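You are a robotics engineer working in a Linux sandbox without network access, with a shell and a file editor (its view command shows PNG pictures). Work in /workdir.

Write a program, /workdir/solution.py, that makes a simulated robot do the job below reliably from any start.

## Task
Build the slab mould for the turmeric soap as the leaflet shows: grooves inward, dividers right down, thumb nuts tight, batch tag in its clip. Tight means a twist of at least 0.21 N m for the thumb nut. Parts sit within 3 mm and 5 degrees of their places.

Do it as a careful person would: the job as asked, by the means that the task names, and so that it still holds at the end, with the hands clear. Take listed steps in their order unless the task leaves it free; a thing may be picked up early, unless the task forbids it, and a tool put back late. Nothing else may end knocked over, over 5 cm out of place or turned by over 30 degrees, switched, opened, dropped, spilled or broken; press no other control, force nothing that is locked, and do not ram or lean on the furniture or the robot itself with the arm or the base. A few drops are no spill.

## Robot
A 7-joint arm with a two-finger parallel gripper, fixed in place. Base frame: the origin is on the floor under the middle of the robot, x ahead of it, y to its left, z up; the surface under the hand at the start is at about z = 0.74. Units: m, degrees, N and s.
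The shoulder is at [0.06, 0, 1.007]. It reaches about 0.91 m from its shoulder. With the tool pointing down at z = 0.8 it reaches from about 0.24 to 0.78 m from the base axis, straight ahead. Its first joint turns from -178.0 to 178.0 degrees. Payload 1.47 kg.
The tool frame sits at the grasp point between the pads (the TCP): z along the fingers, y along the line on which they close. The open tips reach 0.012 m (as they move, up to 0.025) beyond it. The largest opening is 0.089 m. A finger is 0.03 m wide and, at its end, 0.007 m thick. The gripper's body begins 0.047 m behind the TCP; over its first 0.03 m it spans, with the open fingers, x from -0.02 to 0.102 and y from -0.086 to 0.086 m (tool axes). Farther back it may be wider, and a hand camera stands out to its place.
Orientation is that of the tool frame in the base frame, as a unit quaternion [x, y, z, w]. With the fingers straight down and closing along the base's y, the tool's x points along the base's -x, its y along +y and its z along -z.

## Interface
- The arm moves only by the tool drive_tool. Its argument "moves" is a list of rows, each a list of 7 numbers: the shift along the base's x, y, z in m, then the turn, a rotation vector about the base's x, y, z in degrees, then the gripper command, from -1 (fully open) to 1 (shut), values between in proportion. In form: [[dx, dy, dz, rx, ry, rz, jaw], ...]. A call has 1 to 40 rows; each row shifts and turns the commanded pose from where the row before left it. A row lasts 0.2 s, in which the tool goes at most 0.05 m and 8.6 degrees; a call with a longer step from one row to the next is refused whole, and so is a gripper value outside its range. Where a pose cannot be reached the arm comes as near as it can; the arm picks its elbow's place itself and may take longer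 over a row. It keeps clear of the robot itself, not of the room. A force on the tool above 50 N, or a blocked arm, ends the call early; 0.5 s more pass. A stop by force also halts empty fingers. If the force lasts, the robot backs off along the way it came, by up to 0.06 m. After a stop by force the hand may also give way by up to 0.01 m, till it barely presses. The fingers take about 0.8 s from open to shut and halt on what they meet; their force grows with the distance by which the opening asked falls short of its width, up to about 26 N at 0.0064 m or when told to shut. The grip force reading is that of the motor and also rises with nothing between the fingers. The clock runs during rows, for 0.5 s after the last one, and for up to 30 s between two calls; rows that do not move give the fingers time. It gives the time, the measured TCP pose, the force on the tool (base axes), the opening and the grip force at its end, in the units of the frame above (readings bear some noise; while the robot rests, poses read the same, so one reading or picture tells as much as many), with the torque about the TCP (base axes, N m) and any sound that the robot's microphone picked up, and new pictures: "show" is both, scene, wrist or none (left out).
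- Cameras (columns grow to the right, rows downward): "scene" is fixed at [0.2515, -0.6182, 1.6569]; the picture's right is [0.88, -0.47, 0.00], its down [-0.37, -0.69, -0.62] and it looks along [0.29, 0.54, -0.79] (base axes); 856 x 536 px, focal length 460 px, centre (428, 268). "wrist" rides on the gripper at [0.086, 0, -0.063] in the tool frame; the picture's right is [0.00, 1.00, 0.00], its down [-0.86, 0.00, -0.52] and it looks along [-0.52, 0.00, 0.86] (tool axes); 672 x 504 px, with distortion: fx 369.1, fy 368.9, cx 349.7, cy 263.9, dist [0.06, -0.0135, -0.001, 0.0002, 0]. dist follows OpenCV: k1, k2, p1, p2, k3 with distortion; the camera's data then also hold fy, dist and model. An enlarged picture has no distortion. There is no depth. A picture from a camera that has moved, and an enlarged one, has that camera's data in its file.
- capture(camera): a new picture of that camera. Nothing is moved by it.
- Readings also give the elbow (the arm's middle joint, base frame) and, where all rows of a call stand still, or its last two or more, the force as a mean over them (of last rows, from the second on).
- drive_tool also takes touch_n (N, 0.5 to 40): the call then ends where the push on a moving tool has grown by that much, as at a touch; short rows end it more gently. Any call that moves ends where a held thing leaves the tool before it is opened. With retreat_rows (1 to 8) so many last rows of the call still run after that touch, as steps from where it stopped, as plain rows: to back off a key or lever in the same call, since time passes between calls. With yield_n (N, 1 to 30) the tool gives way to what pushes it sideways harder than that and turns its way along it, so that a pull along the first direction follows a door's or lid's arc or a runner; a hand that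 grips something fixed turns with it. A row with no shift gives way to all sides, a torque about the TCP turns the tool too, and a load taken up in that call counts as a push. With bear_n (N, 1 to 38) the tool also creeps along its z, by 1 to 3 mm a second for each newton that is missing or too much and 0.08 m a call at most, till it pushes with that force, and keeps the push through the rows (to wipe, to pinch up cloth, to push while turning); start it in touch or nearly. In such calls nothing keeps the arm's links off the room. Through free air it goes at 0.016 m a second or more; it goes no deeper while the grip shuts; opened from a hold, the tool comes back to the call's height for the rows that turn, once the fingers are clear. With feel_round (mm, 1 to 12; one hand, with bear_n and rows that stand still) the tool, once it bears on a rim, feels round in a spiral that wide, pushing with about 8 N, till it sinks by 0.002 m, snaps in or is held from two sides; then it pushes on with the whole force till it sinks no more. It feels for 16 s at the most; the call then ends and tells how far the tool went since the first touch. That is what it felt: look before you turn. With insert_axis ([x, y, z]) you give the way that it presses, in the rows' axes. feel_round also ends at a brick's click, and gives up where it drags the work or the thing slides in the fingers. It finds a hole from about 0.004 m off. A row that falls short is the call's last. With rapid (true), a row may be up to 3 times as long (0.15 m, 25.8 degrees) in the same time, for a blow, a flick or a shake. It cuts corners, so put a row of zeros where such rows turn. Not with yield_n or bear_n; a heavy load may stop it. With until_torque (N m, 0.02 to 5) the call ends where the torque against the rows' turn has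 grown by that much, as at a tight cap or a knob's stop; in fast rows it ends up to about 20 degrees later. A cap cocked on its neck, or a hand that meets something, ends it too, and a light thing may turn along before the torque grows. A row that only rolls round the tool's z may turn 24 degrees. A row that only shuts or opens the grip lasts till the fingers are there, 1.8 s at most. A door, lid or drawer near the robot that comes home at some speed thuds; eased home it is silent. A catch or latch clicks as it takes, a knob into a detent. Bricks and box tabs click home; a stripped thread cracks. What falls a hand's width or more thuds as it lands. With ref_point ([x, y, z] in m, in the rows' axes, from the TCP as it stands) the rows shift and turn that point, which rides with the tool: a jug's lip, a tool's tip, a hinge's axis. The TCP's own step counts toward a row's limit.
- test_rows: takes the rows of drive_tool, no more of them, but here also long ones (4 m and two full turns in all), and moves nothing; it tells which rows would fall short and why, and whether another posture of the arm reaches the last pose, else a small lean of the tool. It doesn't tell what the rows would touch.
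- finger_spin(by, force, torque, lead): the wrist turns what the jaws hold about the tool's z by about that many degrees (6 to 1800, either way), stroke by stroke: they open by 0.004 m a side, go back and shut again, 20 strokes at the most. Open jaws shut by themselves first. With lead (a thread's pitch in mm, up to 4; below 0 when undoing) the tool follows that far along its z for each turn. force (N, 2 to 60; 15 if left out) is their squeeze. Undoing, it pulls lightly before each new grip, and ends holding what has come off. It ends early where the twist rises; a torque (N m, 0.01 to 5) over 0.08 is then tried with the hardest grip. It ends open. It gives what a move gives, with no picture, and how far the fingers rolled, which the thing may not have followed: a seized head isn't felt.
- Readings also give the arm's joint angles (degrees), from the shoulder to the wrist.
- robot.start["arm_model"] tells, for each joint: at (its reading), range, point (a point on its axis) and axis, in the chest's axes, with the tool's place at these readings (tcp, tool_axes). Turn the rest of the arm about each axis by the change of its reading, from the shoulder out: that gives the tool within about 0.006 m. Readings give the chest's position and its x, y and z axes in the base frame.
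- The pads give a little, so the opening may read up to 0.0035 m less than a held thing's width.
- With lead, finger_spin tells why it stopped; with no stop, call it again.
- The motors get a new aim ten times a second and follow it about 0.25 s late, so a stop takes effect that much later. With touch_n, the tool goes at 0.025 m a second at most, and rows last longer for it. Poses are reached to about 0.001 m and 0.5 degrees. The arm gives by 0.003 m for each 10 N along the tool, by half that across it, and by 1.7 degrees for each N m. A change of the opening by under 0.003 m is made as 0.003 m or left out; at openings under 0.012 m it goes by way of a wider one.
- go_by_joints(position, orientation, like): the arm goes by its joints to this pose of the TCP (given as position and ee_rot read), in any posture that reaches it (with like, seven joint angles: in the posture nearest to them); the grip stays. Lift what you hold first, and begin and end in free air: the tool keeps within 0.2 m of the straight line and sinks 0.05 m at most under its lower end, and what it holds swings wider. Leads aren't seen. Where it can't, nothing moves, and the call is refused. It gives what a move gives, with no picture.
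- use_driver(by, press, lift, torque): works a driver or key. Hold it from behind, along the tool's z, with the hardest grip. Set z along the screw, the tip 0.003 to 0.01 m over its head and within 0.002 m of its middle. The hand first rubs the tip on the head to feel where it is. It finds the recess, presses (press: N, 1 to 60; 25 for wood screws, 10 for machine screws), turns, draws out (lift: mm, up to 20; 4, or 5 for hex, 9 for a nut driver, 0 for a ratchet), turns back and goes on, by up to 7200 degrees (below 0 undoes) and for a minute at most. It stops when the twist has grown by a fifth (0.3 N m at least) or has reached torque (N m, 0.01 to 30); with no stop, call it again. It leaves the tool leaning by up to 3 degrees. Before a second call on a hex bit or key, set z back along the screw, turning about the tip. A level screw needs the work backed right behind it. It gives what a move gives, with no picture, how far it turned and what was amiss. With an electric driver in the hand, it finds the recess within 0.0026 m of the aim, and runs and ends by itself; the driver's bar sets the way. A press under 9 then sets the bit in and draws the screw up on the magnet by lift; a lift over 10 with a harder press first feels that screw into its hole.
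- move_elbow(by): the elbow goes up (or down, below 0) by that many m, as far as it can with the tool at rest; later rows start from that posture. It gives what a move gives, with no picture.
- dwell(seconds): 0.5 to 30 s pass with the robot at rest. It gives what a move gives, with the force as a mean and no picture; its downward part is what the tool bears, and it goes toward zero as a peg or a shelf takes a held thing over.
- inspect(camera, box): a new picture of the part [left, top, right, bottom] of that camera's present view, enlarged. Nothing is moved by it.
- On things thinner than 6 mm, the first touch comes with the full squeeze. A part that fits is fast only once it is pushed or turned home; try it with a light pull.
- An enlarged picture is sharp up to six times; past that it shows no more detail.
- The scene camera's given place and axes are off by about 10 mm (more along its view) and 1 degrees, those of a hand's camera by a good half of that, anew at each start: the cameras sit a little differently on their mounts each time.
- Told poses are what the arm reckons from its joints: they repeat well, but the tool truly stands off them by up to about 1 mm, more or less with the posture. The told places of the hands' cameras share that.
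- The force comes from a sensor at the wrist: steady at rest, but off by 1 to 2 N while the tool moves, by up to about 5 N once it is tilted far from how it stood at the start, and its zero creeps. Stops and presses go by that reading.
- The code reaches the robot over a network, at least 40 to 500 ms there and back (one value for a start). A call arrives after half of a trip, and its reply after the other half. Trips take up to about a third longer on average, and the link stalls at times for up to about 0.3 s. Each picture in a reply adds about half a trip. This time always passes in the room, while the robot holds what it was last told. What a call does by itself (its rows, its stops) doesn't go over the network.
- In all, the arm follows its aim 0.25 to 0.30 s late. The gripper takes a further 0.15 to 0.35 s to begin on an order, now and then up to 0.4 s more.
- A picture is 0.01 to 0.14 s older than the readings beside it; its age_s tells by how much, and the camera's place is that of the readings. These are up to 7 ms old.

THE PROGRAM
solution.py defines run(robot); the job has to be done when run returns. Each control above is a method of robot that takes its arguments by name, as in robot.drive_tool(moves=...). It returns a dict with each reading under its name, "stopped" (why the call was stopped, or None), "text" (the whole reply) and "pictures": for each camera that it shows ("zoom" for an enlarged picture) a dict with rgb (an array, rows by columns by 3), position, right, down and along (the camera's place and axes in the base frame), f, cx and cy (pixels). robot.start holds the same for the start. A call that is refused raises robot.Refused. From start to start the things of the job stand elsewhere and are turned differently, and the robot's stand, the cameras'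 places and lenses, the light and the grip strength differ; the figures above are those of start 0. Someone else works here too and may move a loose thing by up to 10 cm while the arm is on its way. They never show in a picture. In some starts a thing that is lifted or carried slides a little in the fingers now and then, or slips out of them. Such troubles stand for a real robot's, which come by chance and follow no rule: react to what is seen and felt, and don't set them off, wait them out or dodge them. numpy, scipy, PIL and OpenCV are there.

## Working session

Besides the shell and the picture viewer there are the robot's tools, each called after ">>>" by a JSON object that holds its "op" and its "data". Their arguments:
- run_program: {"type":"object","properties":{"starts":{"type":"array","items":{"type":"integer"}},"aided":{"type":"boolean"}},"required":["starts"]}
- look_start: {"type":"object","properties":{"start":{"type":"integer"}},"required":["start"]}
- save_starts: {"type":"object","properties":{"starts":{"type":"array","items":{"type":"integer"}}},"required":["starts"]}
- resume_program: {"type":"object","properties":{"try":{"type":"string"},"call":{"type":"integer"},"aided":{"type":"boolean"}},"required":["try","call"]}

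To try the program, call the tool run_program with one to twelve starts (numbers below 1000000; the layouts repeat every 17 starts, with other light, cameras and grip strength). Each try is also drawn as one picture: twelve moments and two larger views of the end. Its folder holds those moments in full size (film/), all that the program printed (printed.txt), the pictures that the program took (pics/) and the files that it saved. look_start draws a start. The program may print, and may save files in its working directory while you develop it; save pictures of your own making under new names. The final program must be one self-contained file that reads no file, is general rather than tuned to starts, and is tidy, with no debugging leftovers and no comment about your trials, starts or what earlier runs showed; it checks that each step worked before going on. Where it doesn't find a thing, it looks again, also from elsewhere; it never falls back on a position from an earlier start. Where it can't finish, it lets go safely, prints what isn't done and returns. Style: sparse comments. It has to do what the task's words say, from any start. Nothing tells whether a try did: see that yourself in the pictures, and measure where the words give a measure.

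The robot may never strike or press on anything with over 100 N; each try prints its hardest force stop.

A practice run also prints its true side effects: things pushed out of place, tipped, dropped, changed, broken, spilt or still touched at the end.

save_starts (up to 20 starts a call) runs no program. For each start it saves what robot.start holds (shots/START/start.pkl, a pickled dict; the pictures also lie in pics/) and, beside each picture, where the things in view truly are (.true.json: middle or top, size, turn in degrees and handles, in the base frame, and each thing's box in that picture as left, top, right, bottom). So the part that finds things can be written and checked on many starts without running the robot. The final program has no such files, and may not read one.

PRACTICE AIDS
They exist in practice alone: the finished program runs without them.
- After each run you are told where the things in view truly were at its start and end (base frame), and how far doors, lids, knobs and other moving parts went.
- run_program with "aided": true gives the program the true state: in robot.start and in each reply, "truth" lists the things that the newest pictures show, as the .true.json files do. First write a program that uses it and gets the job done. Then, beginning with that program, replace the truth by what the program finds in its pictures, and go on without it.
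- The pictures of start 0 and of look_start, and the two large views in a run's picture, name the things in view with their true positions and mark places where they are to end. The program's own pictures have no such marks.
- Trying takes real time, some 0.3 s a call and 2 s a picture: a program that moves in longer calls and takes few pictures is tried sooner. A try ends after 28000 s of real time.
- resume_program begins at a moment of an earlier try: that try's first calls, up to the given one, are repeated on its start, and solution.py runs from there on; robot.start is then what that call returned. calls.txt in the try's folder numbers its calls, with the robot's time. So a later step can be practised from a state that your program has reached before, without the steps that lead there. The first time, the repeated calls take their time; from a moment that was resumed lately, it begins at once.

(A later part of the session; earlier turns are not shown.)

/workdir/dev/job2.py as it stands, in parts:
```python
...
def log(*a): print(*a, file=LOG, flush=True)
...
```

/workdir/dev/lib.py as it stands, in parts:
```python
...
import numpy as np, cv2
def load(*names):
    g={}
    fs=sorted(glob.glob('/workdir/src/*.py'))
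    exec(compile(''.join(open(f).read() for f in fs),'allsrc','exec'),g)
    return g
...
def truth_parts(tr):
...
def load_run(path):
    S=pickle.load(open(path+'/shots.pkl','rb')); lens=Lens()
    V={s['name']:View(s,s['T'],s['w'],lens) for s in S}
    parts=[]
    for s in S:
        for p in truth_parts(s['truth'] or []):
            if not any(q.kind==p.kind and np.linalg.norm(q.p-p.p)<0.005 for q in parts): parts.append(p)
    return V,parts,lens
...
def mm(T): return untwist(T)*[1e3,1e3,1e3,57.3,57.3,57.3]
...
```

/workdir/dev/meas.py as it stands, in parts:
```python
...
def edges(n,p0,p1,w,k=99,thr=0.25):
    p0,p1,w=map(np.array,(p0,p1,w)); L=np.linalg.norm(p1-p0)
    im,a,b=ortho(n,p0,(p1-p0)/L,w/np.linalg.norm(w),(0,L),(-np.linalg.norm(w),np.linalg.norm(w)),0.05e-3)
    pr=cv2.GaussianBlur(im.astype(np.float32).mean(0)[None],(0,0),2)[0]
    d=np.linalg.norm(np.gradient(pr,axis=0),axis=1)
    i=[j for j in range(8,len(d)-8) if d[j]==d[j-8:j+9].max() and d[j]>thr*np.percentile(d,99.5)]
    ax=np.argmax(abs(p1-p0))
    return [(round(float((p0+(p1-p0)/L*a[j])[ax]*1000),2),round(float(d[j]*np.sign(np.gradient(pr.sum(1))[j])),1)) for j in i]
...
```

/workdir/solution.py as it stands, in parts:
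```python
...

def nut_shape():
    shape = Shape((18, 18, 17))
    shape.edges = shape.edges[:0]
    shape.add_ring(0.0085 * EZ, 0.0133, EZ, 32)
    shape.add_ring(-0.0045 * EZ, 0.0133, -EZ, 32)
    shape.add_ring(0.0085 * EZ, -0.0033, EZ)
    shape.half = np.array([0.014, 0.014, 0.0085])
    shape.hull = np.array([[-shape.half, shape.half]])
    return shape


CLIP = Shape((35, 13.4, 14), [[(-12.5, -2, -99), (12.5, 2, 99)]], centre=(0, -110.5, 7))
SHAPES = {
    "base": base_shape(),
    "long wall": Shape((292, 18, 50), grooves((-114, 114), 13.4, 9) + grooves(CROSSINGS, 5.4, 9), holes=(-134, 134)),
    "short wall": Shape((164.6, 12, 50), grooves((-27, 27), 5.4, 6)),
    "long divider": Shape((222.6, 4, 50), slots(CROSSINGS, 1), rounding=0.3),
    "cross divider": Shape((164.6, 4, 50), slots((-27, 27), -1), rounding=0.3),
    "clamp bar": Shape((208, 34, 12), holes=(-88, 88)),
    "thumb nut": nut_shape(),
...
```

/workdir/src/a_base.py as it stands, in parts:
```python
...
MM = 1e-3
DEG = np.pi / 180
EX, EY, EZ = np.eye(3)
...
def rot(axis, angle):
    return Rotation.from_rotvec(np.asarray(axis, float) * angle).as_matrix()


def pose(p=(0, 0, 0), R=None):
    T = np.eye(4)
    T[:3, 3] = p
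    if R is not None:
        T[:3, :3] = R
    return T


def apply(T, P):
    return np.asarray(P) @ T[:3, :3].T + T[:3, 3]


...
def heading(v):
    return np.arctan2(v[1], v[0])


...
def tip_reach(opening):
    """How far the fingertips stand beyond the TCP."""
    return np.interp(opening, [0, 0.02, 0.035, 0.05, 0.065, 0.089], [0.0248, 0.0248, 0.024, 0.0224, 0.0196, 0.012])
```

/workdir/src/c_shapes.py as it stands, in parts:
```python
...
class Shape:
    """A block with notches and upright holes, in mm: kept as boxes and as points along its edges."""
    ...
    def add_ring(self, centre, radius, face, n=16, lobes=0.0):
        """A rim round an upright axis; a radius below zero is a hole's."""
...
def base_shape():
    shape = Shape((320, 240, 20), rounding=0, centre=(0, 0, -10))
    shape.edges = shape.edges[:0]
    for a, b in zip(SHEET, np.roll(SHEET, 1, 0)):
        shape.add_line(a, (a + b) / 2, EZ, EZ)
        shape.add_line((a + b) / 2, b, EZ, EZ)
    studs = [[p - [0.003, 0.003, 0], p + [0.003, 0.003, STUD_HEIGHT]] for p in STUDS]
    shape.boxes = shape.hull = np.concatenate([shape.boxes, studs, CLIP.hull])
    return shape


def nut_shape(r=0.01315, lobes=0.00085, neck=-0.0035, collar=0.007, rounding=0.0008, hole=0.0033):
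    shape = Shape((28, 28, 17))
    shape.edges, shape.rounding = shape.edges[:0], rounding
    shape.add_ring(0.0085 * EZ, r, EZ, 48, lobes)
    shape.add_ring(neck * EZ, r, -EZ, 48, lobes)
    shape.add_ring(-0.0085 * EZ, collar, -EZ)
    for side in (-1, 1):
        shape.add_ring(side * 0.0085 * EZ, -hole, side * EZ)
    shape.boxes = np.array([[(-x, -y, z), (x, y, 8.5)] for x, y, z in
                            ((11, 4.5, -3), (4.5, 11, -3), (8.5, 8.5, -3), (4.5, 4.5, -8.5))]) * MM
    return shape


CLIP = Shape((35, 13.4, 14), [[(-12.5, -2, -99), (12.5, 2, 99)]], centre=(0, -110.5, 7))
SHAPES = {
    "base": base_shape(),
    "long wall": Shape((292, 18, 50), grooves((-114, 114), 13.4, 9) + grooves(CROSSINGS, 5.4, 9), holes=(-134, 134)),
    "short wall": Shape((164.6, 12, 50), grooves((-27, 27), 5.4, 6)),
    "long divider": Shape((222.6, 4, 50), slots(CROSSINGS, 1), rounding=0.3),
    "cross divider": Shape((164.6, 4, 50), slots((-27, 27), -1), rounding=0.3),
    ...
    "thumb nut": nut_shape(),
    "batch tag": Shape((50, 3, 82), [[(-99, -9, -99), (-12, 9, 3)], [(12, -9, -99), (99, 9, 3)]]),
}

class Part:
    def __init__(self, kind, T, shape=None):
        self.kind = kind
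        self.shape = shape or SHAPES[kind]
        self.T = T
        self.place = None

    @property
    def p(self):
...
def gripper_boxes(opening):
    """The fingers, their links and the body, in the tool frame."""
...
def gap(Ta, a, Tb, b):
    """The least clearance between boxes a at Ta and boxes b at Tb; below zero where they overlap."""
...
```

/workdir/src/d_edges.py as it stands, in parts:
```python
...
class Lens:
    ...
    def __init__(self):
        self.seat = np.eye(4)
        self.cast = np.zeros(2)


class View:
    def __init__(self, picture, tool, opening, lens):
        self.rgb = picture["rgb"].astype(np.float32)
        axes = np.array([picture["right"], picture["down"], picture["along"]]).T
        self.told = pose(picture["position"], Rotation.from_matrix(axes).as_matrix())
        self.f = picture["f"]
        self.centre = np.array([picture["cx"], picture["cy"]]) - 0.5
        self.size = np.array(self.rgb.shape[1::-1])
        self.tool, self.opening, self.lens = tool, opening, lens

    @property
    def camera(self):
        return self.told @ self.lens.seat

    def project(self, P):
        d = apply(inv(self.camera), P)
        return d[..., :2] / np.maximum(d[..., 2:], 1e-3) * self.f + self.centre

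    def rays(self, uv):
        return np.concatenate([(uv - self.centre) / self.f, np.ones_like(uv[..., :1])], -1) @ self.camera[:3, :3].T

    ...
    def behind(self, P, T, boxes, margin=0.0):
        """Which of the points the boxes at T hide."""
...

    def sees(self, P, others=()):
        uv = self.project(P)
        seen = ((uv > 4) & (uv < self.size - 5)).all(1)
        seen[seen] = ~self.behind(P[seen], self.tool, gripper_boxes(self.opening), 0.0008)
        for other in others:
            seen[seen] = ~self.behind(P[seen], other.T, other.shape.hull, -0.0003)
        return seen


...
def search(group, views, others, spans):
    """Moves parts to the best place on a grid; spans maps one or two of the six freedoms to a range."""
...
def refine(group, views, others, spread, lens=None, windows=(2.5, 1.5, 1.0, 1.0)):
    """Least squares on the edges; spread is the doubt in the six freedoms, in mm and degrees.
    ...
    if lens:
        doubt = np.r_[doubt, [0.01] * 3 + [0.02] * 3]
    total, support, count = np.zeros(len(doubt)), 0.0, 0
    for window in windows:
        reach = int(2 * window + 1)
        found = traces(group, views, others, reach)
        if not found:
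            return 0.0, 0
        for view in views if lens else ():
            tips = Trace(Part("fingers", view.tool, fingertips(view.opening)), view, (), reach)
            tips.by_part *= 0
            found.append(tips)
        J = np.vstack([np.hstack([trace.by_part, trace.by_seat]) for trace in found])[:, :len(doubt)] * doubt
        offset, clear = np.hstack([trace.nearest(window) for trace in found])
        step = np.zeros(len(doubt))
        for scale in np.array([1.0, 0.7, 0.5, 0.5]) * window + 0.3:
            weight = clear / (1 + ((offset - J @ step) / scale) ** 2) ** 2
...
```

View /tmp/m.png

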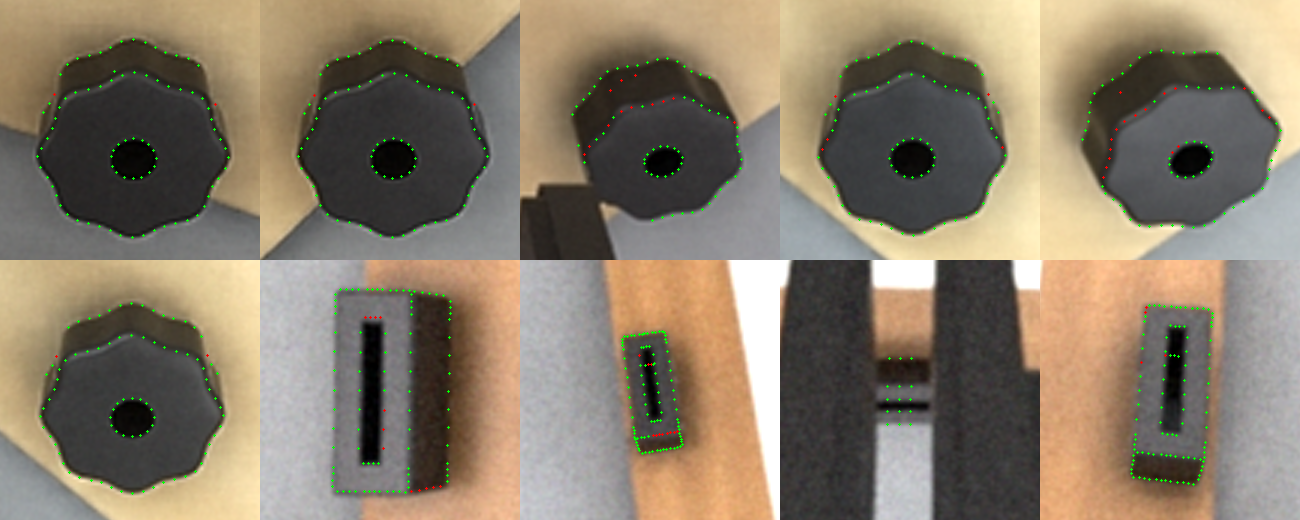

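```bash
cd /workdir && python - <<'E'
s=open('src/c_shapes.py').read()
old=s[s.index("def nut_shape("):s.index("SHAPES = {")]
new='''def nut_shape():
    shape = Shape((28, 28, 17), rounding=0.8)
    shape.edges = shape.edges[:0]
    for z, side in ((0.0085, 1), (-0.0035, -1)):
        shape.add_ring(z * EZ, 0.01335, side * EZ, 48, lobes=0.0006)
        shape.add_ring(side * 0.0085 * EZ, -0.0031, side * EZ)
    shape.add_ring(-0.0085 * EZ, 0.007, -EZ)
    shape.boxes = np.array([[(-x, -y, z), (x, y, 8.5)] for x, y, z in
                            ((11, 4.5, -3), (4.5, 11, -3), (8.5, 8.5, -3), (4.5, 4.5, -8.5))]) * MM
    return shape


def tag_shape():
    shape = Shape((50, 3, 82), [[(-99, -9, -99), (-12, 9, 3)], [(12, -9, -99), (99, 9, 3)]])
    shape.hull = np.array([[(-25, -1.5, 3), (25, 1.5, 41)], [(-12, -1.5, -41), (12, 1.5, 3)]]) * MM
    return shape


'''
s=s.replace(old,new)
s=s.replace('''    "batch tag": Shape((50, 3, 82), [[(-99, -9, -99), (-12, 9, 3)], [(12, -9, -99), (99, 9, 3)]]),
''','''    "batch tag": tag_shape(),
''')
s=s.replace('''    "base": base_shape(),
''','''    "base": base_shape(),
    "clip": Shape((35, 13.4, 13.6), [[(-12.5, -2, -99), (12.5, 2, 99)]], centre=(0, -110, 6.8)),
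''')
s=s.replace("np.concatenate([shape.boxes, studs, CLIP.hull])","np.concatenate([shape.boxes, studs])")
open('src/c_shapes.py','w').write(s)
s=open('src/d_edges.py').read()
s=s.replace("self.cast = np.zeros(2)","self.cast = np.zeros(3)")
s=s.replace("""        self.tool, self.opening, self.lens = tool, opening, lens
""","""        self.tool, self.opening, self.lens = tool, opening, lens
        self.masks = None
""")
s=s.replace('''    def sees(self, P, others=()):
        uv = self.project(P)''','''    def covered(self, T, boxes, margin):
        """The pixels in which the boxes at T show."""
        width, height = self.size // 3
        uv = np.stack(np.meshgrid(np.arange(width), np.arange(height)), -1).reshape(-1, 2) * 3.0 + 1
        hit = self.behind(self.camera[:3, 3] + 2 * self.rays(uv), T, boxes, margin).reshape(height, width)
        return cv2.resize(hit.astype(np.float32), tuple(self.size.tolist())) > 0.3

    def sees(self, P, others=()):
        uv = self.project(P)''')
s=s.replace("for view in views if lens else ():","for view in views if lens and window < 5 else ():")
open('src/d_edges.py','w').write(s)
E
cat > src/e_find.py <<'E'


# ---------------------------------------------------------------- finding the parts

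TABLE = 0.74
COLOUR = {"clamp bar": "brown", "cross divider": "blue", "long divider": "white", "long wall": "wood",
          "short wall": "wood", "batch tag": "yellow", "thumb nut": "dark"}
TURNED_OVER = pose(R=rot(EX, np.pi))


def ramp(x, zero, one):
    return np.clip((x - zero) / (one - zero), 0, 1)


def colour_cast(views):
    pixels = np.log(np.vstack([view.rgb[:300:4, ::4].reshape(-1, 3) for view in views]) + 4)
    return np.median(pixels - pixels[:, 1:2], axis=0)


def colour_masks(view):
    if view.masks is None:
        hidden = view.covered(view.tool, gripper_boxes(view.opening), 0.002)
        logs = (np.log(cv2.GaussianBlur(view.rgb, (3, 3), 0.7) + 4) - view.lens.cast).astype(np.float32)
        red, blue, light = logs[..., 0] - logs[..., 1], logs[..., 2] - logs[..., 1], logs.mean(-1)
        coarse = (np.where(hidden, np.median(light[~hidden]), light)[::4, ::4] * 44).astype(np.uint8)
        light = light - cv2.resize(cv2.medianBlur(coarse, 41).astype(np.float32) / 44, light.shape[::-1])
        warm = ramp(red + 0.35 * blue, 0.055, 0.085)
        view.masks = {"hidden": hidden,
                      "wood": warm * ramp(red + blue, 0.05, 0.0) * ramp(blue, -0.8, -0.65),
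                      "brown": warm * ramp(red + blue, 0.0, 0.05),
                      "blue": ramp(blue - red, 0.25, 0.4),
                      "yellow": ramp(blue, -0.65, -0.8),
                      "white": ramp(np.hypot(red, blue), 0.13, 0.08) * ramp(light, 0.05, 0.2),
                      "dark": ramp(np.hypot(red, blue - 0.03), 0.17, 0.11) * ramp(light, -0.3, -0.55)}
    return view.masks


class Plan:
    """A level grid of places, onto which pictures are laid."""
    CELL = 0.0015

    def __init__(self, frame, low, high):
        xs, ys = (np.arange(lo, hi, self.CELL) for lo, hi in zip(low, high))
        self.frame, self.low = frame, np.array(low)
        self.points = apply(frame, np.stack([*np.meshgrid(xs, ys), np.zeros((len(ys), len(xs)))], -1))

    def layers(self, views, images, z):
        """What each image shows at the height z; not a number where it shows nothing."""
        self.points[..., 2] = z
        return np.array([cv2.remap(image, view.project(self.points).astype(np.float32), None, cv2.INTER_LINEAR,
                                   borderValue=np.nan) for view, image in zip(views, images)])

    def section(self, views, images, z):
        """The cut at the height z through what has the colour from every side."""
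        layers = self.layers(views, images, z)
        return np.nan_to_num(np.fmin.reduce(layers)) * ((~np.isnan(layers)).sum(0) >= min(2, len(views)))

    def place(self, cell, yaw, z):
        T = self.frame @ pose([*(self.low + np.array(cell) * self.CELL), 0], rot(EZ, yaw))
        T[2, 3] = z
        return T

    def matches(self, image, rectangles, z, least, yaws=range(0, 180, 2)):
        """Poses at which a weighted sum of means over rectangles (weight, length, width) peaks, the best first."""
        rows, columns = np.nonzero(image > 0.5)
        if not len(rows):
            return []
        centre = np.array([columns.min() + columns.max(), rows.min() + rows.max()]) / 2
        side = int(np.hypot(np.ptp(columns), np.ptp(rows))) + 60
        peaks = []
        for yaw in np.radians(yaws):
            R = rot(EZ, yaw)[:2, :2]
            back = np.c_[R, centre - R @ [side / 2, side / 2]]
            turned = cv2.warpAffine(image, back, (side, side), flags=cv2.INTER_LINEAR | cv2.WARP_INVERSE_MAP)
            score = sum(weight * cv2.blur(turned, tuple(int(s / self.CELL) | 1 for s in size))
                        for weight, *size in rectangles)
            for _ in range(8):
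                _, best, _, (x, y) = cv2.minMaxLoc(score)
                if best < least:
                    break
                peaks.append((best, self.place(back @ [x, y, 1], yaw, z)))
                dx, dy = (int(s / self.CELL * 0.7) + 6 for s in rectangles[0][1:])
                score[max(0, y - dy):y + dy, max(0, x - dx):x + dx] = 0
        return [T for _, T in sorted(peaks, key=lambda peak: -peak[0])]


def band(inner, outer):
    """The rectangles whose sum is the mean between an inner and an outer one."""
    a, b = np.prod(inner), np.prod(outer)
    return [(b / (b - a), *outer), (-a / (b - a), *inner)]


def minus(rectangles):
    return [(-weight, *size) for weight, *size in rectangles]


def find_base(views, held=()):
    """The base as a wooden frame round its liner, with the clip on the robot's side."""
    plan = Plan(np.eye(4), (0.1, -0.6), (0.95, 0.75))
    images = []
    for view in views:
        masks = colour_masks(view)
        hidden = masks["hidden"] | sum(view.covered(part.T, part.shape.hull, 0.004) for part in held).__gt__(0)
        images.append(np.where(hidden, np.nan, masks["wood"] + masks["brown"]).astype(np.float32))
    layers = plan.layers(views, images, TABLE + 0.02)
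    image = (np.nansum(layers, 0) / np.maximum(1, (~np.isnan(layers)).sum(0))).astype(np.float32)
    frame = band((0.22, 0.16), (0.32, 0.24)) + minus(band((0.33, 0.25), (0.36, 0.28))) + [(-0.3, 0.2, 0.14)]
    for T in plan.matches(image, frame, TABLE + 0.02, 0.3):
        return T if T[:2, 1] @ T[:2, 3] > 0 else T @ pose(R=rot(EZ, np.pi))
    return None


def unexplained(view, colour, known):
    """The colour's mask; not a number where the hand or a known part may account for the pixel."""
    masks = colour_masks(view)
    image = np.where(masks["hidden"], np.nan, masks[colour]).astype(np.float32)
    for part in known:
        if (part, "cover") not in masks or masks[part, "cover"][0] is not part.T:
            masks[part, "cover"] = part.T, view.covered(part.T, part.shape.hull, 0.0015)
        own = {"base": ("wood", "brown", "white"), "clip": ("dark",)}.get(part.kind) or (COLOUR[part.kind],)
        if colour in own:
            image[masks[part, "cover"][1] & (image > 0.3)] = np.nan
        if part.kind != "base":
            image[masks[part, "cover"][1] & ((image < 0.5) | (colour in own))] = np.nan
    return image


def lock_on(part, views, others, rough=1.0):
    """Fits a roughly placed part in all six freedoms. Returns its support and the number of its edge points."""
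    length = part.shape.half.max()
    for scale in (rough, 0.5 * rough):
        search([part], views, others, {1: 0.005 * scale, 5: min(0.4, 0.005 * scale / length)})
        search([part], views, others, {2: 0.006 * scale, 4: min(0.2, 0.008 * scale / length)})
        search([part], views, others, {0: 0.1 * length * scale + 0.003, 3: 0.1 * scale})
    turn = 0.3 / length
    refine([part], views, others, [3, 3, 3, 5, turn, turn])
    return refine([part], views, others, [2, 2, 2, 3, turn, turn], windows=(1.5, 1.0))


def best_fit(kind, poses, views, others, rough=1.0):
    """The best of the fits from these poses, as a part with its support."""
    fits = []
    for T in poses:
        part = Part(kind, T)
        part.support, count = lock_on(part, views, others, rough)
        part.support *= count > 40
        fits.append(((part.support - 0.55) * np.sqrt(count), part))
    part = max(fits, key=lambda fit: fit[0])[1]
    if part.T[2, 2] < 0 and ("wall" in kind or "bar" in kind):
        part.T = part.T @ pose(R=rot(EY, np.pi))
    return part


def overlaps(part, others, slack=0.002):
    inner = part.shape.hull + np.minimum(slack, part.shape.half / 2) * [[1], [-1]]
    return any(gap(part.T, inner, other.T, other.shape.hull) < -0.001 for other in others if other is not part)


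def upright_parts(kind, plan, views, known):
    """Guesses for parts that stand on the table or on a board."""
    length, width, height = 2 * SHAPES[kind].half
    images = [unexplained(view, COLOUR[kind], known) for view in views]
    racked = "divider" in kind or "tag" in kind
    cut = TABLE + height + (0.007 if kind == "long divider" else -0.001)
    size = (0.022, 0.022) if kind == "thumb nut" else (length, width)
    outline = [(1, *size)] + minus(band(np.add(size, 0.004), np.add(size, 0.02)))
    yaws = [0] if kind == "thumb nut" else range(0, 180, 2)
    guesses = []
    for T in plan.matches(plan.section(views, images, cut), outline, TABLE + height / 2 + 0.004 * (1 + racked), 0.35, yaws):
        guess = Part(kind, T)
        if all(gap(T, guess.shape.hull, other.T, other.shape.hull) > -0.002 * (kind == "clamp bar") + 0.003 * racked
               for other in guesses) and len(guesses) < 8:
            guesses.append(guess)
    return guesses


def surface(shape, rng, n=360):
    """Points on a shape's hull, their normals and the area that each stands for."""
    points, normals, areas = [], [], []
    total = sum(2 * (hi - lo).prod() * (1 / (hi - lo)).sum() for lo, hi in shape.hull)
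    for lo, hi in shape.hull:
        for axis, side in np.ndindex(3, 2):
            area = (hi - lo).prod() / (hi - lo)[axis]
            P = rng.uniform(lo, hi, (int(n * area / total) + 4, 3))
            P[:, axis] = (lo, hi)[side][axis]
            points.append(P)
            normals += [np.eye(3)[axis] * (2 * side - 1)] * len(P)
            areas += [area / len(P)] * len(P)
    return np.vstack(points), np.array(normals), np.array(areas)


def cover_colour(kind, start, views, images):
    """The pose near start at which the part's outline covers the most of its colour and the least else."""
    rng = np.random.default_rng(0)
    P, N, areas = surface(SHAPES[kind], rng)
    worth = [np.pad(np.nan_to_num(2 * image - 1), 1) for image in images]
    mean = np.zeros(6)
    spread = np.diag(np.square([0.012, 0.008, 0.012, 0.45, 0.12, 0.08]))
    for _ in range(12):
        tries = rng.multivariate_normal(mean, spread, 200)
        R = start[:3, :3] @ Rotation.from_euler("xyz", tries[:, 3:]).as_matrix()
        points = P @ R.transpose(0, 2, 1) + (start[:3, 3] + tries[:, :3] @ start[:3, :3].T)[:, None]
        normals = N @ R.transpose(0, 2, 1)
        score = -np.maximum(0, TABLE - 0.001 - points[..., 2].min(1)) * 30
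        for view, image in zip(views, worth):
            ray = view.camera[:3, 3] - points
            x, y = np.moveaxis(np.clip(np.rint(view.project(points)) + 1, 0, view.size + 1).astype(int), -1, 0)
            score = score + (np.maximum(0, (normals * ray).sum(2)) / norm(ray, axis=2) ** 3 * image[y, x]) @ areas
        elite = tries[np.argsort(score)[-25:]]
        mean, spread = elite.mean(0), 0.75 * np.cov(elite.T) + 0.25 * spread
    return start @ pose(mean[:3], Rotation.from_euler("xyz", mean[3:]).as_matrix()), np.sort(score)[-25:].mean()


def fallen_part(kind, plan, views, known):
    """A part in any posture, from the patches of its colour that nothing known accounts for."""
    shape = SHAPES[kind]
    images = [unexplained(view, COLOUR[kind], known) for view in views]
    patches = []
    for z in TABLE + np.array([0.01, 0.025, 0.05, 0.075]):
        solid = cv2.morphologyEx((plan.section(views, images, z) > 0.5).astype(np.uint8), cv2.MORPH_OPEN, np.ones((3, 3)))
        count, labels, stats, _ = cv2.connectedComponentsWithStats(cv2.morphologyEx(solid, cv2.MORPH_CLOSE, np.ones((7, 7))))
        for k in range(1, count):
            size = stats[k, cv2.CC_STAT_AREA] * plan.CELL ** 2 / (4 * np.sort(shape.half)[1:].prod())
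            if 0.12 < size < 2.5:
                cells = np.argwhere(labels == k)[:, ::-1]
                axis = np.linalg.eigh(np.cov(cells.T))[1][:, 1]
                patches.append((abs(np.log(size)), plan.place(cells.mean(0), heading(axis), z)))
    tried = []
    for _, T in sorted(patches, key=lambda patch: patch[0]):
        if len(tried) == 4 or any(norm((T[:3, 3] - p)[:2]) < 0.025 for p in tried):
            continue
        tried.append(T[:3, 3])
        near = [k for k, view in enumerate(views) if view.sees(apply(T, shape.half * [[-0.5], [0], [0.5]])).any()]
        near_views, near_images = [views[k] for k in near], [images[k] for k in near]
        if kind == "thumb nut":
            starts = [T @ pose(R=rot(EZ, yaw * DEG) @ rot(EX, tilt * DEG)) for tilt, step in
                      ((0, 360), (180, 360), (47, 30), (90, 30)) for yaw in range(0, 360, step)]
            starts = [pose(cover_colour(kind, T, near_views, near_images)[0][:3, 3])[:3, 3]] and starts
        else:
            yaws = range(0, 360, 90) if kind == "batch tag" else [0]
            rolls = (0, 45, 90, 135)
            covers = [cover_colour(kind, T @ pose(R=rot(EZ, yaw * DEG) @ rot(EX, roll * DEG)), near_views, near_images)
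                      for yaw in yaws for roll in rolls]
            covers.sort(key=lambda cover: -cover[1])
            starts = [cover @ flip for cover, _ in covers[:2] for flip in (np.eye(4), TURNED_OVER)]
        part = best_fit(kind, starts, near_views, known)
        log('    fallen?', kind, part.p * 1e3, part.T[2, :3], round(part.support, 2))  # dev
        if part.support > 0.62 and not overlaps(part, known):
            return part
    return None


def find_parts(views, mould, wanted):
    """The loose parts that the views show; wanted tells how many of each kind there are."""
    plan = Plan(mould[0].T, (-0.72, -0.3), (0.72, 0.3))
    found = []
    for kind in COLOUR:
        if not wanted[kind]:
            continue
        guesses = upright_parts(kind, plan, views, mould + found)
        fits = []
        for guess in guesses:
            flips = [np.eye(4)] + [pose(R=rot(EZ, np.pi))] * ("wall" in kind) + [pose(R=rot(EZ, np.pi / 8))] * ("nut" in kind)
            others = mould + found + [other for other in guesses if other is not guess]
            fits.append(best_fit(kind, [guess.T @ flip for flip in flips], views, others))
            log('    guess', kind, fits[-1].p * 1e3, round(fits[-1].support, 2))  # dev
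        for part in sorted(fits, key=lambda part: -part.support):
            if part.support > 0.66 and sum(p.kind == kind for p in found) < wanted[kind] and not overlaps(part, mould + found):
                found.append(part)
    for kind in COLOUR:
        while sum(part.kind == kind for part in found) < wanted[kind]:
            part = fallen_part(kind, plan, views, mould + found)
            if part is None:
                break
            found.append(part)
    return found
E
python - <<'E'
s=open('/workdir/src/c_shapes.py').read()
s=s.replace("        self.place = None\n","        self.place = None\n        self.support = 1.0\n")
open('/workdir/src/c_shapes.py','w').write(s)
s=open('/workdir/dev/lib.py').read()
s=s.replace("    g={}\n","    g={'log':lambda *a: VERB[0] and print(*a)}\n").replace("def load(","VERB=[0]\ndef load(")
s=s.replace("fs=sorted(glob.glob('/workdir/src/*.py'))","fs=sorted(glob.glob('/workdir/src/*.py'))")
open('/workdir/dev/lib.py','w').write(s)
E
cat > dev/t11.py <<'E'
from lib import *
import time
CAL=pickle.load(open('dev/cal.pkl','rb')); VERB[0]=len(sys.argv)>1
WANT={"clamp bar":2,"cross divider":4,"long divider":2,"long wall":2,"short wall":2,"batch tag":1,"thumb nut":4}
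for st in [int(a) for a in sys.argv[1:]] or (17,19,20,21,24,26,28,32,14):
    V,parts,lens=load_run('runs/00%d_start%d'%(6 if st==14 else 7,st)); t0=time.time()
    hs=[V['h%d'%i] for i in range(3)]; lens.cast=colour_cast(hs)
    T=find_base(hs); lens.seat,B=CAL[st]; t1=time.time()
    for v in hs: v.masks=None
    mould=[Part('base',B),Part('clip',B)]
    F=find_parts([V[n] for n in 'l0 l1 l2 r0 r1 r2 c2 h0 h2'.split()],mould,WANT)
    print(st,'base',None if T is None else mm(inv(B)@T)[[0,1,5]],'found',len(F),'t %.0f %.0f'%(t1-t0,time.time()-t1),'min support %.2f'%min(f.support for f in F))
    for p in parts:
        if p.kind=='base': continue
        c=[f for f in F if f.kind==p.kind]; f=min(c,key=lambda f:norm(f.p-p.p)) if c else None
        if f is None or norm(f.p-p.p)>.0025 or p.tilt or ('wall' in p.kind and f.T[:3,0]@p.T[:3,0]<.99) or f.T[2,2]<.998:
            print('   ',p.kind,p.p*1e3,'tilt',p.tilt,*(() if f is None else ((f.p-p.p)*1e3,'tilt %.0f'%np.degrees(np.arccos(f.T[2,2])),'x.x %.2f'%(f.T[:3,0]@p.T[:3,0]),'%.2f'%f.support)))
E
python dev/t11.py 21
```

```text
    guess clamp bar [563.91 238.47 754.19] 0.88
    guess clamp bar [563.69 286.55 754.16] 0.86
    guess cross divider [ 654.42 -227.41  773.21] 0.93
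    guess cross divider [ 649.15 -350.3   773.2 ] 0.92
    guess cross divider [ 650.91 -309.33  773.3 ] 0.93
    guess cross divider [ 652.75 -268.33  773.3 ] 0.93
    guess long divider [563.58 330.42 772.91] 0.88
    guess long divider [563.54 368.38 772.89] 0.9
    guess long divider [775.12 -72.6  775.23] 0.34
    guess long wall [563.55 462.42 772.65] 0.91
    guess long wall [599.27 506.29 770.31] 0.38
    guess long wall [ 583.52 -394.63  772.51] 0.44
    guess long wall [ 600.48 -438.54  771.87] 0.44
    guess short wall [ 645.44 -440.15  772.77] 0.94
    guess short wall [ 647.37 -394.21  772.88] 0.93
    guess short wall [646.53 503.08 763.12] 0.41
    guess batch tag [ 480.48 -433.33  789.06] 0.91
    guess thumb nut [ 402.17 -375.88  748.4 ] 0.91
    guess thumb nut [ 498.29 -343.94  756.38] 0.9
    guess thumb nut [ 472.28 -271.68  756.51] 0.86
    guess thumb nut [ 538.09 -230.38  756.54] 0.89
    fallen? long wall [605.82 524.29 748.83] [0.   1.   0.01] 0.9
21 base [ 1.87 -1.35  0.87] found 17 t 2 17 min support 0.86
    long wall [606. 525. 749.] tilt 90 [-0.18 -0.71 -0.17] tilt 90 x.x 1.00 0.90
```

```bash
cd /workdir && python dev/t11.py
```

```text
17 base [-0.84 -3.78  0.69] found 17 t 2 13 min support 0.79
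19 base [ 4.9  -3.26 -0.39] found 15 t 2 22 min support 0.86
    long wall [546. 522. 770.] tilt 4 [ 0.29 -0.39  0.08] tilt 4 x.x 1.00 0.93
    thumb nut [ 371. -262.  751.] tilt 47 [95.18 29.85  5.13] tilt 1 x.x -0.93 0.86
20 base [ 5.38 -0.88 -1.19] found 17 t 1 12 min support 0.76
    long wall [542. 574. 773.] tilt 0 [ 1.04 -1.85 -1.91] tilt 0 x.x 1.00 0.85
    long wall [592. 498. 773.] tilt 0 [ 0.29 -2.35 -1.3 ] tilt 0 x.x 1.00 0.85
21 base [ 1.87 -1.35  0.87] found 17 t 2 16 min support 0.86
    long wall [606. 525. 749.] tilt 90 [-0.18 -0.71 -0.17] tilt 90 x.x 1.00 0.90
24 base [ 1.91 -5.35 -0.54] found 16 t 1 22 min support 0.62
    clamp bar [228. 528. 754.] tilt 0 [ 1.39  3.92 -0.9 ] tilt 1 x.x 1.00 0.76
    long divider [197. 559. 773.] tilt 0 [ 0.67  3.11 -0.79] tilt 0 x.x 1.00 0.72
    cross divider [613. 227. 773.] tilt 0 [ 2.82  2.69 -1.23] tilt 1 x.x 1.00 0.76
    cross divider [640. 197. 773.] tilt 0 [ 2.96  1.56 -0.82] tilt 1 x.x 1.00 0.77
    batch tag [631. -41. 789.] tilt 0
    thumb nut [512. 138. 756.] tilt 0 [1.76 1.86 4.49] tilt 178 x.x -0.66 0.62
    thumb nut [534.  89. 756.] tilt 0 [-4.08  1.61  2.47] tilt 36 x.x 0.98 0.64
26 base [3.11 1.31 0.39] found 16 t 2 16 min support 0.91
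28 base [ 1.64 -5.78  0.08] found 17 t 2 16 min support 0.79
    long wall [616. 617. 749.] tilt 90 [-0.17 -0.92 -0.48] tilt 90 x.x 1.00 0.91
32 base [-2.13 -2.4   1.3 ] found 17 t 2 13 min support 0.76
14 base [ 0.56  0.93 -0.29] found 17 t 2 13 min support 0.76
```

```bash
cd /workdir && cat > dev/t12.py <<'E'
from lib import *
import glob
for d in sorted(glob.glob('runs/012_*'))+['runs/011_start13']:
    S=pickle.load(open(d+'/shots.pkl','rb')); out=''
    for s in S:
        if not s['name'].startswith('hover'): continue
        kind=s['name'][6:]; P=[p for p in truth_parts(s['truth']) if p.kind==kind and norm(p.p-s['T'][:3,3])<.08]
        if not P: continue
        p=min(P,key=lambda p:norm(p.p-s['T'][:3,3])); h=p.shape.half; dep={"clamp bar": .009, "thumb nut": .011, "batch tag": .02}.get(kind,.028)
        R=s['T'][:3,:3]
        if R[2,2]>-.99: continue
        e=apply(inv(s['T']),p.p)-[0,0,tip_reach(2*h[1])-dep+h[2]]
        if abs(e[0])>.0018 or abs(e[2])>.002 or p.tilt>1: out+=' | %s %s t%d'%(kind,(e[[0,2]]*1e3).round(0),p.tilt)
    print(d[5:],out)
E
python dev/t12.py; grep -h -B1 -A12 '^# batch' runs/012_start35/log.txt | cut -c1-150 | tail -13;  grep -h -A14 '^# batch' runs/012_start52/log.txt | cut -c1-150 | grep -E 'entry|insert|left'
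```

```text
012_start34 
012_start35  | cross divider [-2. -0.] t0
012_start36  | long wall [ 2. -0.] t0 | thumb nut [ 2. -0.] t47
012_start39 
012_start42 
012_start46  | short wall [1. 5.] t0
012_start47 
012_start52  | clamp bar [-0.  2.] t0
012_start56  | long divider [ 2. -0.] t0 | clamp bar [0. 3.] t0
012_start59  | long divider [ 2. -1.] t0 | clamp bar [-1.  3.] t0
012_start63  | long wall [-6. -2.] t1
012_start64  | short wall [ 0. 23.] t1
011_start13 
# batch tag [ 374. -319.  789.]
 plan place 0 pitch 0 cost 1.87
 pre [ 0.89 78.  ] [ 0.13 -0.16  0.02  0.    0.   -0.33]
  gripped  608 e [-0.4 -0.   0.5 -0.2  0.  -0.1] F [-0.21 -0.28 -0.18] M [-0.01  0.02 -0.02] w2.9 
  lifted   611 e [ 0.   0.1  0.3 -0.2  0.1 -0.1] F [-0.29 -0.1  -0.13] M [-0.02  0.07 -0.02] w2.9 
  hover    615 e [-0.3  0.2 -0.2  0.1  0.2  0. ] F [-0.01 -0.31  0.34] M [ 0.    0.05 -0.02] w2.9 
 in hand 0.71 [-0.6 -0.4 -0.2 -0.   0.3 -0.1] 0.83 [ 6.2 -0.2  3.6 -0.  -2.6 -0.5] SLIP
 mould [  0.92 837.  ] [-0.1  -0.12 -0.12 -0.01 -0.01  0.05]
  settled 1 [-0.27 -0.28 -0.17 -0.14  0.09 -0.24]
  entry [ 0.19  0.12  0.15 -0.02  0.04  0.  ] z 3.4 stopped in row 8: the force on
  insert   626 e [-0.2 -8.  -0.  -0.1  0.1  0.1] F [ 0.04  1.01 -3.5 ] M [-0.09  0.07 -0.02] w2.9 stopped in row 5: the force on the
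   left 17.4
  resync   635 e [ 6.2 -0.3  3.6 -0.1  0.1  0.1] F [-0.15  0.12 -0.14] M [ 0.04  0.06 -0.03] w6.0 
  entry [-0.07 -0.11  0.43 -0.03 -0.03 -0.  ] z -3.9 
  insert   708 e [-0.1 -1.5 -6.5 -0.2 -0.1 -0.1] F [  2.09   4.42 -17.99] M [-0.49 -0.08  0.02] w3.0 
   left -0.5
```

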